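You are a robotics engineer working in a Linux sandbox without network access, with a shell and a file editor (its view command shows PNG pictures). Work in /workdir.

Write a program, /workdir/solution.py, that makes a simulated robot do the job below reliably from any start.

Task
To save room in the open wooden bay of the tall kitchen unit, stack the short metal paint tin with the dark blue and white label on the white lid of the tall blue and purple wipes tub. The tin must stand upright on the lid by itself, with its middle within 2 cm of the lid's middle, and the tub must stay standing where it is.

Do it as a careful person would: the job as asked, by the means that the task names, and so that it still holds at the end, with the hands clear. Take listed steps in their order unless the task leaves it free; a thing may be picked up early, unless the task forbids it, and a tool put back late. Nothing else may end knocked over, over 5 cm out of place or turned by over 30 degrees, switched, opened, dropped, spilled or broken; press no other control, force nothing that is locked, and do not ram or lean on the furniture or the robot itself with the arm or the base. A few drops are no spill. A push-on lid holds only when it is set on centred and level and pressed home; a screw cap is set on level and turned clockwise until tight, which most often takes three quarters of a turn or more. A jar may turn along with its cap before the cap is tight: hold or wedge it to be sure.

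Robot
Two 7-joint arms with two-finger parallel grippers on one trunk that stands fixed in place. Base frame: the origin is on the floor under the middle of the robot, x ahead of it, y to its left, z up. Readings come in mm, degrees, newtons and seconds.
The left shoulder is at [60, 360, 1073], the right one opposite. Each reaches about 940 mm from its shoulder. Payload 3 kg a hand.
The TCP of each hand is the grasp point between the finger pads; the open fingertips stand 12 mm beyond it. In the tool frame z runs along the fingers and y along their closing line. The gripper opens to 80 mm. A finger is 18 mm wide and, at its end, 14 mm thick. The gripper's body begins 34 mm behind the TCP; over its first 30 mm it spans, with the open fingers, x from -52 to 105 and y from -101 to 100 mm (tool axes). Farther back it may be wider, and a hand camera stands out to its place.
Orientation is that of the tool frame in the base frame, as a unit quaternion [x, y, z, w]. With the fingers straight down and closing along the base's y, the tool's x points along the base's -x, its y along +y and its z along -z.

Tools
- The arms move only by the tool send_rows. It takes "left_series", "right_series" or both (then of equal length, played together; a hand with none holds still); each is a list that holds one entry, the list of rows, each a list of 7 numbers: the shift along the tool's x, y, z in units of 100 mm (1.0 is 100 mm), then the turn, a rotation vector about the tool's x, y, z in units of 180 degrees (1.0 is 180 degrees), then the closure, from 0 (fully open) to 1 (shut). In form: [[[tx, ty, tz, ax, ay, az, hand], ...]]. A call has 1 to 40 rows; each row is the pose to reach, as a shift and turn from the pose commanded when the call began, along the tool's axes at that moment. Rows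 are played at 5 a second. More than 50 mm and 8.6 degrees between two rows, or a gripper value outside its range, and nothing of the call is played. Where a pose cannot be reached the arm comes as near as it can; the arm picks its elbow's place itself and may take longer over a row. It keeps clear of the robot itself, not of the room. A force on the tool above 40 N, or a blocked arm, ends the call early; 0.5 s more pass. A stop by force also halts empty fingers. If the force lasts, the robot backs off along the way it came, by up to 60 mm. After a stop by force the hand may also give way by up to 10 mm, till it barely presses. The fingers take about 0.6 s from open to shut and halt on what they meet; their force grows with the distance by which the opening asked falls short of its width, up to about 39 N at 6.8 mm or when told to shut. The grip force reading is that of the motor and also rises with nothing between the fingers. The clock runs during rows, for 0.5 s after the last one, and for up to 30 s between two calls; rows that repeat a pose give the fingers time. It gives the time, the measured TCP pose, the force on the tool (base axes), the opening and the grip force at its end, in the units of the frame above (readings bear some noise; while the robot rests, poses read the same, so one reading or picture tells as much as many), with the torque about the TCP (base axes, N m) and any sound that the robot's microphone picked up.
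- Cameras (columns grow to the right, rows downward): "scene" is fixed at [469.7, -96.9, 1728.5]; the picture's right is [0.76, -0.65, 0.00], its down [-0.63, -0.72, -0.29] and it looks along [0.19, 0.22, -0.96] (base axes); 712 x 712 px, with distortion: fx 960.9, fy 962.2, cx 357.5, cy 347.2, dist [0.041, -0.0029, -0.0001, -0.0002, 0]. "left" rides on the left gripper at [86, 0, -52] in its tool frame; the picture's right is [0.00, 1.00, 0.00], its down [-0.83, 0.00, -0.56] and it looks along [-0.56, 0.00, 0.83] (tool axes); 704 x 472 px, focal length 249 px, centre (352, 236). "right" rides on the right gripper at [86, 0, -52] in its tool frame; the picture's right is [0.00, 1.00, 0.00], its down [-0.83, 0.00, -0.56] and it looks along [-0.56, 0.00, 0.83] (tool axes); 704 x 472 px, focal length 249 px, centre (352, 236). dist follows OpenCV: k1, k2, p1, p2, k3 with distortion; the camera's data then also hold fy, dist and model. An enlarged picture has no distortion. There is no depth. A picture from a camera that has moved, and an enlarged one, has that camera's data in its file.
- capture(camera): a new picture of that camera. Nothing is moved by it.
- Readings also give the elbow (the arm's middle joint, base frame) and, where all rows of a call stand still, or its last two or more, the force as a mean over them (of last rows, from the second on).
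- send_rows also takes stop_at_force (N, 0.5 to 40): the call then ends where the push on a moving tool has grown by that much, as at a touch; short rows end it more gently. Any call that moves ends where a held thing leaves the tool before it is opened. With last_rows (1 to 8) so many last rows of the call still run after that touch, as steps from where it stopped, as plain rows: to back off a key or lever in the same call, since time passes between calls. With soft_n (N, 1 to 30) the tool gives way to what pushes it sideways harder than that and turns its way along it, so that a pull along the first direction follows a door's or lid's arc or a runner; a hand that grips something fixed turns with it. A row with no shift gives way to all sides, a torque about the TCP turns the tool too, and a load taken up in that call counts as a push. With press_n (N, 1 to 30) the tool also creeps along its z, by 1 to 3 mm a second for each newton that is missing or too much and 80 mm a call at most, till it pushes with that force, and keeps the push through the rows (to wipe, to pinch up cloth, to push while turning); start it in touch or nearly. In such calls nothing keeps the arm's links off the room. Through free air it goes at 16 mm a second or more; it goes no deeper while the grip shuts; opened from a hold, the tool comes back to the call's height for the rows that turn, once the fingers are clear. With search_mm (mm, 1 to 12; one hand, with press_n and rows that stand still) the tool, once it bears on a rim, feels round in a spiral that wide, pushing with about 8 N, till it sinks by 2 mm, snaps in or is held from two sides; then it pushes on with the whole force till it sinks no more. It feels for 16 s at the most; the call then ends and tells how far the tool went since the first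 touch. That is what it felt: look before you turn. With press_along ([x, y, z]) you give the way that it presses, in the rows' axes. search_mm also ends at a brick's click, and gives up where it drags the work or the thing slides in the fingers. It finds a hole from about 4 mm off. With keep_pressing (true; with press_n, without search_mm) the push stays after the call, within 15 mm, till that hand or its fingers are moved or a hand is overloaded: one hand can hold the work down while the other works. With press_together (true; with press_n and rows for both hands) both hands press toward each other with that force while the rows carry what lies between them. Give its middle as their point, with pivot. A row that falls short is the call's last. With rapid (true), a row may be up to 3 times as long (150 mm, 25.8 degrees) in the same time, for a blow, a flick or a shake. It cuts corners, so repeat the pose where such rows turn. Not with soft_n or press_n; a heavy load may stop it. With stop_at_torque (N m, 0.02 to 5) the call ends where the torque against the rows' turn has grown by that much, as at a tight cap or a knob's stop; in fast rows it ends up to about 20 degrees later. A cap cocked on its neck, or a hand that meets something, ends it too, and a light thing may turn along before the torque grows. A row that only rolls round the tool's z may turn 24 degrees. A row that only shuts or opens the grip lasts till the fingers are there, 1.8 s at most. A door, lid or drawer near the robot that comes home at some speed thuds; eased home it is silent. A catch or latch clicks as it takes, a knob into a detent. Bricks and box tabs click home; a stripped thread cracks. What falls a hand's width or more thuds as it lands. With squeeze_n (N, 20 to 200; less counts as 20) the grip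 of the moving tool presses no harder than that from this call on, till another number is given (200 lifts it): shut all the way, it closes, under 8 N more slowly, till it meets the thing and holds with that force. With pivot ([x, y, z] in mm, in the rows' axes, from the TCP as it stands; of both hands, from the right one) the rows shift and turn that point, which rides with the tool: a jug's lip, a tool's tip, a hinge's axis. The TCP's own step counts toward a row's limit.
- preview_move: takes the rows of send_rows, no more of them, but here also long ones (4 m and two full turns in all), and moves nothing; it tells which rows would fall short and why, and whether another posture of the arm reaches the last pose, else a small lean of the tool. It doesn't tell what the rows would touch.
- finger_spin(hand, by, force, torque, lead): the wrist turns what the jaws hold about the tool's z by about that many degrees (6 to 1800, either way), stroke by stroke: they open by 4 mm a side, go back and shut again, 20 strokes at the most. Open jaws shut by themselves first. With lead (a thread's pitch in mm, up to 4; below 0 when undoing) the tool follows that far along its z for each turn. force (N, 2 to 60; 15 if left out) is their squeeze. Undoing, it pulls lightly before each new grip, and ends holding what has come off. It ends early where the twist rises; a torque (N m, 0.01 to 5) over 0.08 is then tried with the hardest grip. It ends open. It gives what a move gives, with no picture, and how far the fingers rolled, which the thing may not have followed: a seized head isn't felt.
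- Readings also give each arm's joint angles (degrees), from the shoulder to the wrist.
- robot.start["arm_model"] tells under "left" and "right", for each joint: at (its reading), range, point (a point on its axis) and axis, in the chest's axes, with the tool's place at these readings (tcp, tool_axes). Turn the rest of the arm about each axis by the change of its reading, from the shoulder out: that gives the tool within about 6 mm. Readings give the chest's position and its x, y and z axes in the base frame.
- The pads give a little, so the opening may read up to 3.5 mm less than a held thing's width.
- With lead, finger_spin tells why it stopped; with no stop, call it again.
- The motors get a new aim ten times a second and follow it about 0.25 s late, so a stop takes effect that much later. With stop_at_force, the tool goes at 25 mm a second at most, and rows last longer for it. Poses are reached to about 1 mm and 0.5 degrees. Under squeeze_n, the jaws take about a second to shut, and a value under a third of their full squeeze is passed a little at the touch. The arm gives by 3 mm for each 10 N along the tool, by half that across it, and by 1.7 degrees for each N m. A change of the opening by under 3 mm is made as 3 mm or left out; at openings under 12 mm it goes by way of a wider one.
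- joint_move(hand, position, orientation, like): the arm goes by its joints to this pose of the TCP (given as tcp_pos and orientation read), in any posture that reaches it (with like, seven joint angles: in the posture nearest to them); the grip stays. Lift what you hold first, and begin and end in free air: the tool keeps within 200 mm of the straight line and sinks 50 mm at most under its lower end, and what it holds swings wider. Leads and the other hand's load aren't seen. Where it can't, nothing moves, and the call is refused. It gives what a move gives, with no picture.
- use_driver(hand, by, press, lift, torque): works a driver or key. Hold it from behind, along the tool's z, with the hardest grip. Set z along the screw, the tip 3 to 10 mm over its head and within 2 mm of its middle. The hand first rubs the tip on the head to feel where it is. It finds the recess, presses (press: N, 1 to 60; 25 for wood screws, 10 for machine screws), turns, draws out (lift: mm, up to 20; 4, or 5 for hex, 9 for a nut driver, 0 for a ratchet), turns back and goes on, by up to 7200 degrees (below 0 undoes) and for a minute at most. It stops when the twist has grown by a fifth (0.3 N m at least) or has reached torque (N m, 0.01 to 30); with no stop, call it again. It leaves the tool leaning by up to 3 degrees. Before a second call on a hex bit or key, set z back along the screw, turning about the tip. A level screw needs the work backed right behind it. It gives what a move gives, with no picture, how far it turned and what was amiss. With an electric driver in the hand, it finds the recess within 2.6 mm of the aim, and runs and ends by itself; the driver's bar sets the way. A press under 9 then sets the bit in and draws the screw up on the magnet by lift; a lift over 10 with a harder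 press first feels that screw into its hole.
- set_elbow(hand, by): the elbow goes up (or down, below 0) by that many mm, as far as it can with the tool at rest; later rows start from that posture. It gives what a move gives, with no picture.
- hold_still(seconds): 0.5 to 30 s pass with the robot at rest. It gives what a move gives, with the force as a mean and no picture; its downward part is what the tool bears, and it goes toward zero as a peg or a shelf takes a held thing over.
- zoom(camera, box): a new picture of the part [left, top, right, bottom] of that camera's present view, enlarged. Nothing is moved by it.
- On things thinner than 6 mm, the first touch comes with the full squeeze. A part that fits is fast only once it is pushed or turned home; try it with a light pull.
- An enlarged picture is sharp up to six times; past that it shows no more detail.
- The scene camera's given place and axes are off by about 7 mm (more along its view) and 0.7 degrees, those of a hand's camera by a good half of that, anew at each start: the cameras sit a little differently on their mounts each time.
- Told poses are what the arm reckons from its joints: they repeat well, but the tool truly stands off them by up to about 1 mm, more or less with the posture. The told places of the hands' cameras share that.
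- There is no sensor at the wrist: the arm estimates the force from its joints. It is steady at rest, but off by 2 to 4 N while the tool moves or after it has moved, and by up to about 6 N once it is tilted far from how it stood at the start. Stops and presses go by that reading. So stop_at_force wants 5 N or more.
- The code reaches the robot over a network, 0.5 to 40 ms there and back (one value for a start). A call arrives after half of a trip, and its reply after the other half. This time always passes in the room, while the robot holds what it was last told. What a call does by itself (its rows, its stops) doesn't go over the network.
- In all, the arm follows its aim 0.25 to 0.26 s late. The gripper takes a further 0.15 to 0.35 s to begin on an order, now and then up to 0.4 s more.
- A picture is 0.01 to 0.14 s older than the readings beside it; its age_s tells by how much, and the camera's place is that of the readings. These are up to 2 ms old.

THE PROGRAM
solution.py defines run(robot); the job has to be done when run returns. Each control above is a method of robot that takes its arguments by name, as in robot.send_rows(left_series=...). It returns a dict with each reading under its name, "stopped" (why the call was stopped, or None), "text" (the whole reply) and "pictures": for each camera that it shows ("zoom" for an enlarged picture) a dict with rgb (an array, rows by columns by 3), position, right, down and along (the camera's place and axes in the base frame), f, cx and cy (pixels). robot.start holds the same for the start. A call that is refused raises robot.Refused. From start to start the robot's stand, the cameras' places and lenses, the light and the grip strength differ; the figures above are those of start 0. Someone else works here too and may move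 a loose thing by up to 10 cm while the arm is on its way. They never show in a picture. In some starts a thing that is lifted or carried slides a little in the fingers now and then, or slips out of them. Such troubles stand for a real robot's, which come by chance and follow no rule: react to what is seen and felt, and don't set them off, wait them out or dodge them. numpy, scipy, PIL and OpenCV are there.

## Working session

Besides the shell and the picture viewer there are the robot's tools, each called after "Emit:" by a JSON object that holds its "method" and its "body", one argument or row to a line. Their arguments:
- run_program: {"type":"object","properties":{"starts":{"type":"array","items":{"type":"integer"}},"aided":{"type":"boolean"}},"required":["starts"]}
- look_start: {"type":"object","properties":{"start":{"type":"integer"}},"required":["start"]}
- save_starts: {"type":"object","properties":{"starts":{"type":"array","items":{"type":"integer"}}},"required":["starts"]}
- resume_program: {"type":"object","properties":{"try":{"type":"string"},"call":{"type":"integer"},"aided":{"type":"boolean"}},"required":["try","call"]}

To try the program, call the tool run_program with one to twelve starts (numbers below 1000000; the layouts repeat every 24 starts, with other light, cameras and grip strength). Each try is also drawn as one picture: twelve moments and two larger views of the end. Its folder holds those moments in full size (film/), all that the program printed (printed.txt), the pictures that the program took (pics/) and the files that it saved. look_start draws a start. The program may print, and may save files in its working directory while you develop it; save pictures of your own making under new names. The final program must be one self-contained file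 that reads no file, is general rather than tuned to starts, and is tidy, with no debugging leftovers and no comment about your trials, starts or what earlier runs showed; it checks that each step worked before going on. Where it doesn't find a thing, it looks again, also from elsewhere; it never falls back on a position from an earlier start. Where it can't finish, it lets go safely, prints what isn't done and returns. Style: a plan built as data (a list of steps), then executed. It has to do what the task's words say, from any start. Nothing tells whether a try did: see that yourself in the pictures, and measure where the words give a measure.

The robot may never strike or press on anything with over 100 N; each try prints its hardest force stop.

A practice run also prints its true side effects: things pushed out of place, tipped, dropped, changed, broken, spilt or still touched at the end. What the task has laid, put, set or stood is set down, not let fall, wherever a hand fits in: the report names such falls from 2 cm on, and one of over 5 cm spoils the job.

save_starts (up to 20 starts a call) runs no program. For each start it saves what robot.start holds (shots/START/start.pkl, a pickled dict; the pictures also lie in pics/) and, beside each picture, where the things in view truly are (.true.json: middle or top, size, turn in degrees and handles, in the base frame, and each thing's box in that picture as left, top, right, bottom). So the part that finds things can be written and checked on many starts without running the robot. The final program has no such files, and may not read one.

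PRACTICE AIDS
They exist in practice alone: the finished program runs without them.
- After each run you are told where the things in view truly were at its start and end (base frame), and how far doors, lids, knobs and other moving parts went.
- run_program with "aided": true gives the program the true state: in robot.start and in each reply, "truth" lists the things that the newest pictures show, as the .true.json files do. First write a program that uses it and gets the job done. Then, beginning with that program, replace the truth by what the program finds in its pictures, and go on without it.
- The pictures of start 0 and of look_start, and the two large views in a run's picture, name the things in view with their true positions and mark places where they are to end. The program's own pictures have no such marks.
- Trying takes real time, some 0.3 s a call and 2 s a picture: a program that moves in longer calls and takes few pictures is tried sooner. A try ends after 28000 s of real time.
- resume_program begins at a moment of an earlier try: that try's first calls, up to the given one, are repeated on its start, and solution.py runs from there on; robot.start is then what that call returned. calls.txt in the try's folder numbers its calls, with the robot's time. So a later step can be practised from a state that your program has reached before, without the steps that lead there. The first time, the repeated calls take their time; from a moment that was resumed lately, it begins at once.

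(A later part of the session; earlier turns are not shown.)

Emit:
{"method": "run_program", "body": {
  "starts": [136,137,138,139,140,141,142,143,144,145,146,147]
}}

```text
start 136: the program ran to its end; ended at 28 s after 23 calls; force stops 0; side effects: none; picture: runs/015_start136/film.png
truly, at the start (base frame, mm): touch up paint tin middle [660.0, -25.0, 786.0], turned 0.0 degrees; wipes tub middle [670.0, 80.0, 835.0], turned -110.0 degrees
truly, at the end (base frame, mm): touch up paint tin middle [670.0, 81.0, 956.0], turned 0.0 degrees; wipes tub middle [670.0, 80.0, 835.0], turned -110.0 degrees; tape roll middle [670.0, -150.0, 766.0], turned 0.0 degrees; mitre glue pot middle [830.0, -200.0, 792.0], turned 0.0 degrees; edging coil middle [700.0, -310.0, 760.0], turned 0.0 degrees
truly, parts that move: oven base door turns from 0 (shut) to 105 (open) degrees: 0 at the start, 0 to 0 on the way, 0 at the end
The tin stands upright on the lid, 0.8 mm from its middle.

start 137: the program ran to its end; ended at 27 s after 23 calls; force stops 0; side effects: none; picture: runs/015_start137/film.png
truly, at the start (base frame, mm): touch up paint tin middle [660.0, -25.0, 786.0], turned 0.0 degrees; wipes tub middle [670.0, 80.0, 835.0], turned -110.0 degrees; tape roll middle [670.0, -150.0, 766.0], turned 0.0 degrees; edging coil middle [700.0, -310.0, 760.0], turned 0.0 degrees
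truly, at the end (base frame, mm): touch up paint tin middle [671.0, 82.0, 956.0], turned 0.0 degrees; wipes tub middle [670.0, 80.0, 835.0], turned -110.0 degrees; tape roll middle [670.0, -150.0, 766.0], turned 0.0 degrees; mitre glue pot middle [830.0, -200.0, 792.0], turned 0.0 degrees; edging coil middle [700.0, -310.0, 760.0], turned 0.0 degrees
truly, parts that move: oven base door turns from 0 (shut) to 105 (open) degrees: 0 at the start, 0 to 0 on the way, 0 at the end
The tin stands upright on the lid, 2.1 mm from its middle.

start 138: the program ran to its end; ended at 28 s after 23 calls; force stops 0; side effects: none; picture: runs/015_start138/film.png
truly, at the start (base frame, mm): touch up paint tin middle [660.0, -25.0, 786.0], turned 0.0 degrees; wipes tub middle [670.0, 80.0, 835.0], turned -110.0 degrees; tape roll middle [670.0, -150.0, 766.0], turned 0.0 degrees
truly, at the end (base frame, mm): touch up paint tin middle [671.0, 83.0, 956.0], turned 0.0 degrees; wipes tub middle [670.0, 80.0, 835.0], turned -110.0 degrees; tape roll middle [670.0, -150.0, 766.0], turned 0.0 degrees; edging coil middle [700.0, -310.0, 760.0], turned 0.0 degrees
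truly, parts that move: oven base door turns from 0 (shut) to 105 (open) degrees: 0 at the start, 0 to 0 on the way, 0 at the end
The tin stands upright on the lid, 2.0 mm from its middle.

start 139: the program ran to its end; ended at 27 s after 23 calls; force stops 0; side effects: none; picture: runs/015_start139/film.png
truly, at the start (base frame, mm): touch up paint tin middle [660.0, -25.0, 786.0], turned 0.0 degrees; wipes tub middle [670.0, 80.0, 835.0], turned -110.0 degrees; tape roll middle [670.0, -150.0, 766.0], turned 0.0 degrees; edging coil middle [700.0, -310.0, 760.0], turned 0.0 degrees
truly, at the end (base frame, mm): touch up paint tin middle [670.0, 81.0, 956.0], turned 0.0 degrees; wipes tub middle [670.0, 80.0, 835.0], turned -110.0 degrees; tape roll middle [670.0, -150.0, 766.0], turned 0.0 degrees; mitre glue pot middle [830.0, -200.0, 792.0], turned 0.0 degrees; edging coil middle [700.0, -310.0, 760.0], turned 0.0 degrees
truly, parts that move: oven base door turns from 0 (shut) to 105 (open) degrees: 0 at the start, 0 to 0 on the way, 0 at the end
The tin stands upright on the lid, 0.5 mm from its middle.

start 140: the program ran to its end; ended at 27 s after 23 calls; force stops 0; side effects: none; picture: runs/015_start140/film.png
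truly, at the start (base frame, mm): touch up paint tin middle [660.0, -25.0, 786.0], turned 0.0 degrees; wipes tub middle [670.0, 80.0, 835.0], turned -110.0 degrees
truly, at the end (base frame, mm): touch up paint tin middle [671.0, 82.0, 956.0], turned 0.0 degrees; wipes tub middle [670.0, 80.0, 835.0], turned -110.0 degrees; tape roll middle [670.0, -150.0, 766.0], turned 0.0 degrees; edging coil middle [700.0, -310.0, 760.0], turned 0.0 degrees
truly, parts that move: oven base door turns from 0 (shut) to 105 (open) degrees: 0 at the start, 0 to 0 on the way, 0 at the end
The tin stands upright on the lid, 0.8 mm from its middle.

start 141: the program ran to its end; ended at 49 s after 38 calls; force stops 0; side effects: none; picture: runs/015_start141/film.png
truly, at the start (base frame, mm): touch up paint tin middle [710.0, -75.0, 786.0], turned 0.0 degrees; wipes tub middle [720.0, 30.0, 835.0], turned -110.0 degrees; tape roll middle [720.0, -200.0, 766.0], turned 0.0 degrees
truly, at the end (base frame, mm): touch up paint tin middle [721.0, 32.0, 956.0], turned 0.0 degrees; wipes tub middle [720.0, 30.0, 835.0], turned -110.0 degrees; tape roll middle [720.0, -200.0, 766.0], turned 0.0 degrees; mitre glue pot middle [880.0, -250.0, 792.0], turned 0.0 degrees; edging coil middle [750.0, -360.0, 760.0], turned 0.0 degrees
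truly, parts that move: oven base door turns from 0 (shut) to 105 (open) degrees: 0 at the start, 0 to 0 on the way, 0 at the end
lift the tin: stopped in row 9 (right hand): the held thing left the tool; the commanded pose is now the measured one
The tin stands upright on the lid, 0.3 mm from its middle.

start 142: the program ran to its end; ended at 26 s after 23 calls; force stops 0; side effects: none; picture: runs/015_start142/film.png
truly, at the start (base frame, mm): touch up paint tin middle [660.0, -25.0, 786.0], turned 0.0 degrees; wipes tub middle [670.0, 80.0, 835.0], turned -110.0 degrees; tape roll middle [670.0, -150.0, 766.0], turned 0.0 degrees; edging coil middle [700.0, -310.0, 760.0], turned 0.0 degrees
truly, at the end (base frame, mm): touch up paint tin middle [671.0, 82.0, 956.0], turned 0.0 degrees; wipes tub middle [670.0, 80.0, 835.0], turned -110.0 degrees; tape roll middle [670.0, -150.0, 766.0], turned 0.0 degrees; mitre glue pot middle [830.0, -200.0, 792.0], turned 0.0 degrees; edging coil middle [700.0, -310.0, 760.0], turned 0.0 degrees
truly, parts that move: oven base door turns from 0 (shut) to 105 (open) degrees: 0 at the start, 0 to 0 on the way, 0 at the end
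The tin stands upright on the lid, 1.3 mm from its middle.

start 143: the program ran to its end; ended at 28 s after 23 calls; force stops 0; side effects: none; picture: runs/015_start143/film.png
truly, at the start (base frame, mm): touch up paint tin middle [660.0, -25.0, 786.0], turned 0.0 degrees; wipes tub middle [670.0, 80.0, 835.0], turned -110.0 degrees; tape roll middle [670.0, -150.0, 766.0], turned 0.0 degrees; edging coil middle [700.0, -310.0, 760.0], turned 0.0 degrees; mitre glue pot middle [830.0, -200.0, 792.0], turned 0.0 degrees
truly, at the end (base frame, mm): touch up paint tin middle [671.0, 83.0, 956.0], turned 0.0 degrees; wipes tub middle [670.0, 80.0, 835.0], turned -110.0 degrees; tape roll middle [670.0, -150.0, 766.0], turned 0.0 degrees; mitre glue pot middle [830.0, -200.0, 792.0], turned 0.0 degrees; edging coil middle [700.0, -310.0, 760.0], turned 0.0 degrees
truly, parts that move: oven base door turns from 0 (shut) to 105 (open) degrees: 0 at the start, 0 to 0 on the way, 0 at the end
The tin stands upright on the lid, 1.5 mm from its middle.

start 144: the program ran to its end; ended at 46 s after 38 calls; force stops 0; side effects: none; picture: runs/015_start144/film.png
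truly, at the start (base frame, mm): touch up paint tin middle [710.0, -25.0, 786.0], turned 0.0 degrees; wipes tub middle [720.0, 80.0, 835.0], turned -110.0 degrees; tape roll middle [720.0, -150.0, 766.0], turned 0.0 degrees
truly, at the end (base frame, mm): touch up paint tin middle [721.0, 83.0, 956.0], turned 0.0 degrees; wipes tub middle [720.0, 80.0, 835.0], turned -110.0 degrees; tape roll middle [720.0, -150.0, 766.0], turned 0.0 degrees; mitre glue pot middle [880.0, -200.0, 792.0], turned 0.0 degrees; edging coil middle [750.0, -310.0, 760.0], turned 0.0 degrees
truly, parts that move: oven base door turns from 0 (shut) to 105 (open) degrees: 0 at the start, 0 to 0 on the way, 0 at the end
lift the tin: stopped in row 4 (right hand): the held thing left the tool; the commanded pose is now the measured one
The tin stands upright on the lid, 0.5 mm from its middle.

start 145: the program ran to its end; ended at 28 s after 23 calls; force stops 0; side effects: none; picture: runs/015_start145/film.png
truly, at the start (base frame, mm): touch up paint tin middle [660.0, -75.0, 786.0], turned 0.0 degrees; wipes tub middle [670.0, 30.0, 835.0], turned -110.0 degrees; edging coil middle [700.0, -360.0, 760.0], turned 0.0 degrees; tape roll middle [670.0, -200.0, 766.0], turned 0.0 degrees; mitre glue pot middle [830.0, -250.0, 792.0], turned 0.0 degrees
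truly, at the end (base frame, mm): touch up paint tin middle [671.0, 30.0, 956.0], turned 0.0 degrees; wipes tub middle [670.0, 30.0, 835.0], turned -110.0 degrees; tape roll middle [670.0, -200.0, 766.0], turned 0.0 degrees; mitre glue pot middle [830.0, -250.0, 792.0], turned 0.0 degrees; edging coil middle [700.0, -360.0, 760.0], turned 0.0 degrees
truly, parts that move: oven base door turns from 0 (shut) to 105 (open) degrees: 0 at the start, 0 to 0 on the way, 0 at the end
The tin stands upright on the lid, 0.8 mm from its middle.

start 146: the program ran to its end; ended at 65 s after 53 calls; force stops 0; side effects: none; picture: runs/015_start146/film.png
truly, at the start (base frame, mm): touch up paint tin middle [660.0, -25.0, 786.0], turned 0.0 degrees; wipes tub middle [670.0, 80.0, 835.0], turned -110.0 degrees; edging coil middle [700.0, -310.0, 760.0], turned 0.0 degrees; tape roll middle [670.0, -150.0, 766.0], turned 0.0 degrees
truly, at the end (base frame, mm): touch up paint tin middle [670.0, 80.0, 956.0], turned -1.0 degrees; wipes tub middle [670.0, 80.0, 835.0], turned -110.0 degrees; tape roll middle [670.0, -150.0, 766.0], turned 0.0 degrees; mitre glue pot middle [830.0, -200.0, 792.0], turned 0.0 degrees; edging coil middle [700.0, -310.0, 760.0], turned 0.0 degrees
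truly, parts that move: oven base door turns from 0 (shut) to 105 (open) degrees: 0 at the start, 0 to 0 on the way, 0 at the end
lift the tin: stopped in row 6 (right hand): the held thing left the tool; the commanded pose is now the measured one
lift the tin: stopped in row 11 (right hand): the held thing left the tool; the commanded pose is now the measured one
The tin stands upright on the lid, 0.2 mm from its middle.

start 147: the program ran to its end; ended at 28 s after 23 calls; force stops 0; side effects: none; picture: runs/015_start147/film.png
truly, at the start (base frame, mm): touch up paint tin middle [710.0, -25.0, 786.0], turned 0.0 degrees; wipes tub middle [720.0, 80.0, 835.0], turned -110.0 degrees; tape roll middle [720.0, -150.0, 766.0], turned 0.0 degrees
truly, at the end (base frame, mm): touch up paint tin middle [720.0, 82.0, 956.0], turned 0.0 degrees; wipes tub middle [720.0, 80.0, 835.0], turned -110.0 degrees; tape roll middle [720.0, -150.0, 766.0], turned 0.0 degrees; mitre glue pot middle [880.0, -200.0, 792.0], turned 0.0 degrees; edging coil middle [750.0, -310.0, 760.0], turned 0.0 degrees
truly, parts that move: oven base door turns from 0 (shut) to 105 (open) degrees: 0 at the start, 0 to 0 on the way, 0 at the end
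The tin stands upright on the lid, 1.3 mm from its middle.
```

View /workdir/runs/015_start146/film.png

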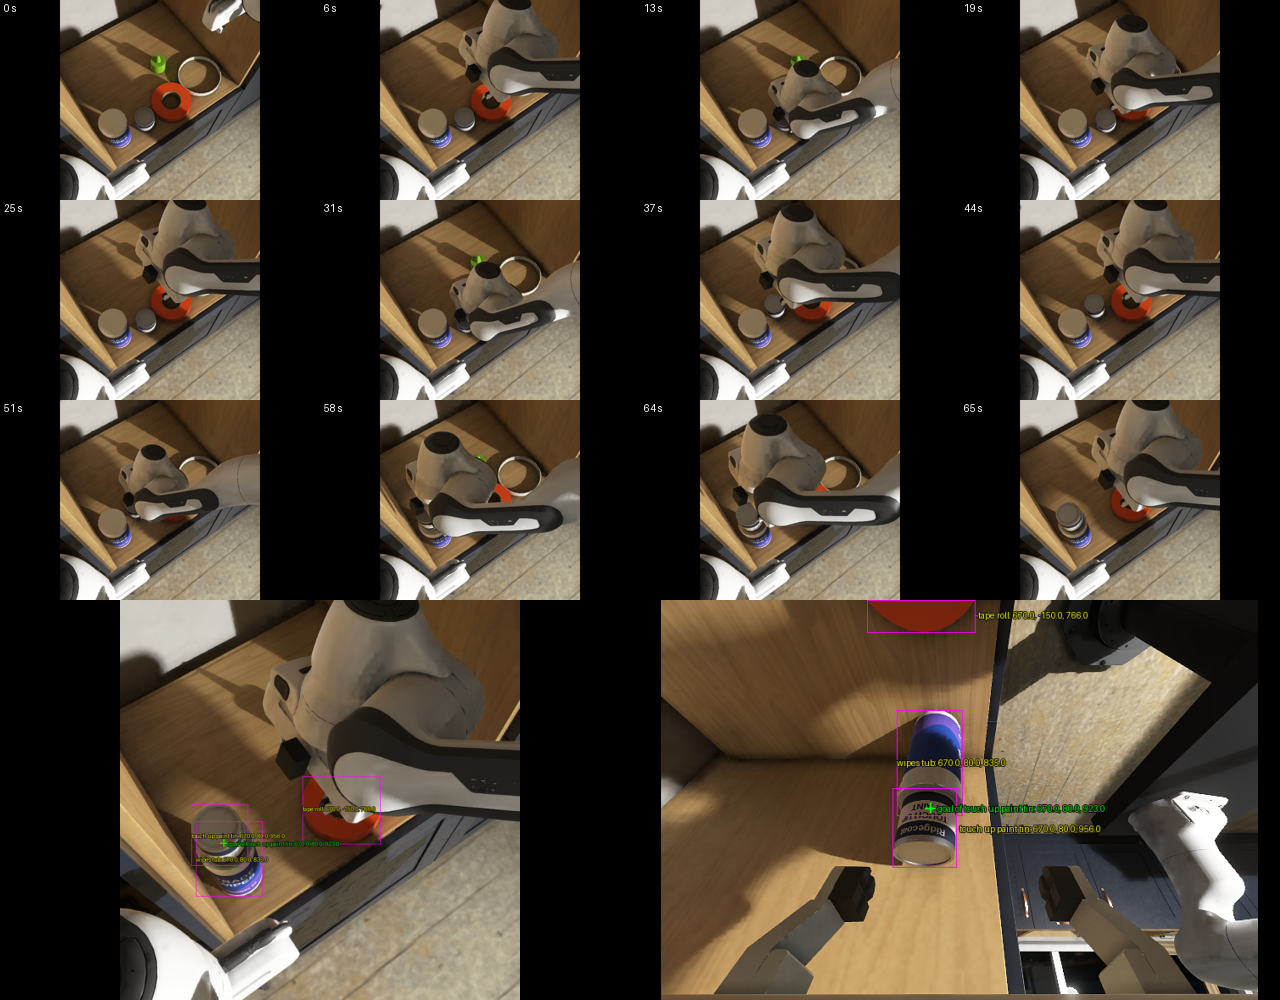

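```bash
cd /workdir; cat runs/015_start146/calls.txt | cut -c1-150 | head -60; ls runs/015_start146/pics
```

```text
1 0.0 s capture
2 3.1 s send_rows
3 3.1 s capture
4 6.2 s send_rows
5 6.2 s capture
6 8.0 s preview_move
7 8.0 s preview_move
8 9.7 s send_rows
9 9.7 s capture
10 10.5 s send_rows
11 13.0 s send_rows
12 14.8 s send_rows
13 16.3 s send_rows
14 16.3 s capture
15 17.6 s send_rows
16 19.1 s send_rows
17 21.8 s send_rows
18 21.8 s capture
19 24.5 s send_rows
20 24.5 s capture
21 25.5 s preview_move
22 25.5 s preview_move
23 27.2 s send_rows
24 27.2 s capture
25 28.0 s send_rows
26 30.5 s send_rows
27 32.4 s send_rows
28 35.2 s send_rows
29 35.2 s capture
30 37.2 s send_rows
31 38.7 s send_rows
32 41.5 s send_rows
33 41.5 s capture
34 44.2 s send_rows
35 44.2 s capture
36 45.3 s preview_move
37 45.3 s preview_move
38 47.2 s send_rows
39 47.2 s capture
40 48.0 s send_rows
41 50.6 s send_rows
42 52.6 s send_rows
43 55.3 s send_rows
44 55.4 s capture
45 57.5 s send_rows
46 57.5 s capture
47 60.7 s send_rows
48 60.7 s capture
49 62.1 s send_rows
50 63.8 s send_rows
51 63.8 s capture
52 65.4 s send_rows
53 65.4 s capture
000_left.json
000_left.png
000_right.json
000_right.png
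000_scene.json
000_scene.png
001_right.json
001_right.png
003_right.json
003_right.png
006_right.json
006_right.png
010_right.json
010_right.png
016_right.json
016_right.png
021_right.json
021_right.png
024_right.json
024_right.png
028_right.json
028_right.png
034_right.json
034_right.png
039_right.json
039_right.png
042_right.json
042_right.png
046_right.json
046_right.png
052_right.json
052_right.png
055_right.json
055_right.png
057_right.json
057_right.png
061_right.json
061_right.png
063_right.json
063_right.png
```

```bash
cd /workdir; cmp solution.py runs/015_start147/solution.py && cmp solution.py runs/014_start124/solution.py && echo "same file as in the last 24 tries"; python3 -m pyflakes solution.py 2>&1 | head; grep -n -i "open(\|pickle\|truth\|trial\|debug\|TODO" solution.py; grep -n "print(" solution.py; head -22 solution.py; tail -34 solution.py; cat runs/014_*/printed.txt runs/015_*/printed.txt | grep -c "left the tool"; grep -l "left the tool" runs/014_*/printed.txt runs/015_*/printed.txt | wc -l
```

```text
same file as in the last 24 tries
python3.13: No module named pyflakes
575:        print(f"The tin stands upright on the lid, {off:.1f} mm from its middle.")
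596:            print(f"put the tin back: {setback}")
629:            print(f"{name}: {setback}")
633:                print(f"Not done: the tin is not stacked on the tub's middle; gave up at '{name}'.")
"""Stack the short paint tin on the lid of the tall wipes tub, using the right arm.

Tin and tub are measured by fitting cylinder models with their label bands to pictures of the
hand camera, whose mount is calibrated on the fingertips. The steps are listed in PLAN; each
checks its own result, and a setback leads to freeing the hand and looking at the bay anew.
"""
from collections import namedtuple

import cv2
import numpy as np
from scipy.spatial.transform import Rotation

UP = np.array([0.0, 0.0, 1.0])

# The two things, in mm. Heights are measured from the foot.
TIN_RADIUS, TIN_HEIGHT = 35.0, 72.0
TIN_LABEL_RADIUS = 34.5
TIN_DARK_BANDS = ((7.6, 20.4), (48.9, 66.0))
TUB_RADIUS, TUB_HEIGHT = 44.0, 170.0
TUB_LABEL_RADIUS = 42.0
TUB_LABEL = (16.0, 138.4)

            self.hand.try_move(backed_off(clear, max(self.goal[2] - clear.position[2], 0)), step=15.0)


PLAN = [
    ("locate the tub", Job.locate_tub),
    ("survey the bay", Job.survey),
    ("choose a grasp", Job.choose_grasp),
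    ("line up over the tin", Job.line_up),
    ("grip the tin", Job.grip),
    ("lift the tin", Job.lift),
    ("carry it over the lid", Job.carry),
    ("set it down on the lid", Job.set_down),
    ("let go", Job.let_go),
    ("draw back and check the stack", Job.check_stack),
]
MOST_SETBACKS = 10


def run(robot):
    """Execute the plan; after a setback, free the hand and go on from a fresh look at the bay."""
    job, index, setbacks = Job(robot), 0, 0
    while index < len(PLAN):
        name, step = PLAN[index]
        try:
            step(job)
            index += 1
        except (Setback, robot.Refused) as setback:
            print(f"{name}: {setback}")
            job.recover()
            setbacks += 1
            if setbacks == MOST_SETBACKS:
                print(f"Not done: the tin is not stacked on the tub's middle; gave up at '{name}'.")
                return
            index = 0 if job.tub is None else 1
12
8
```

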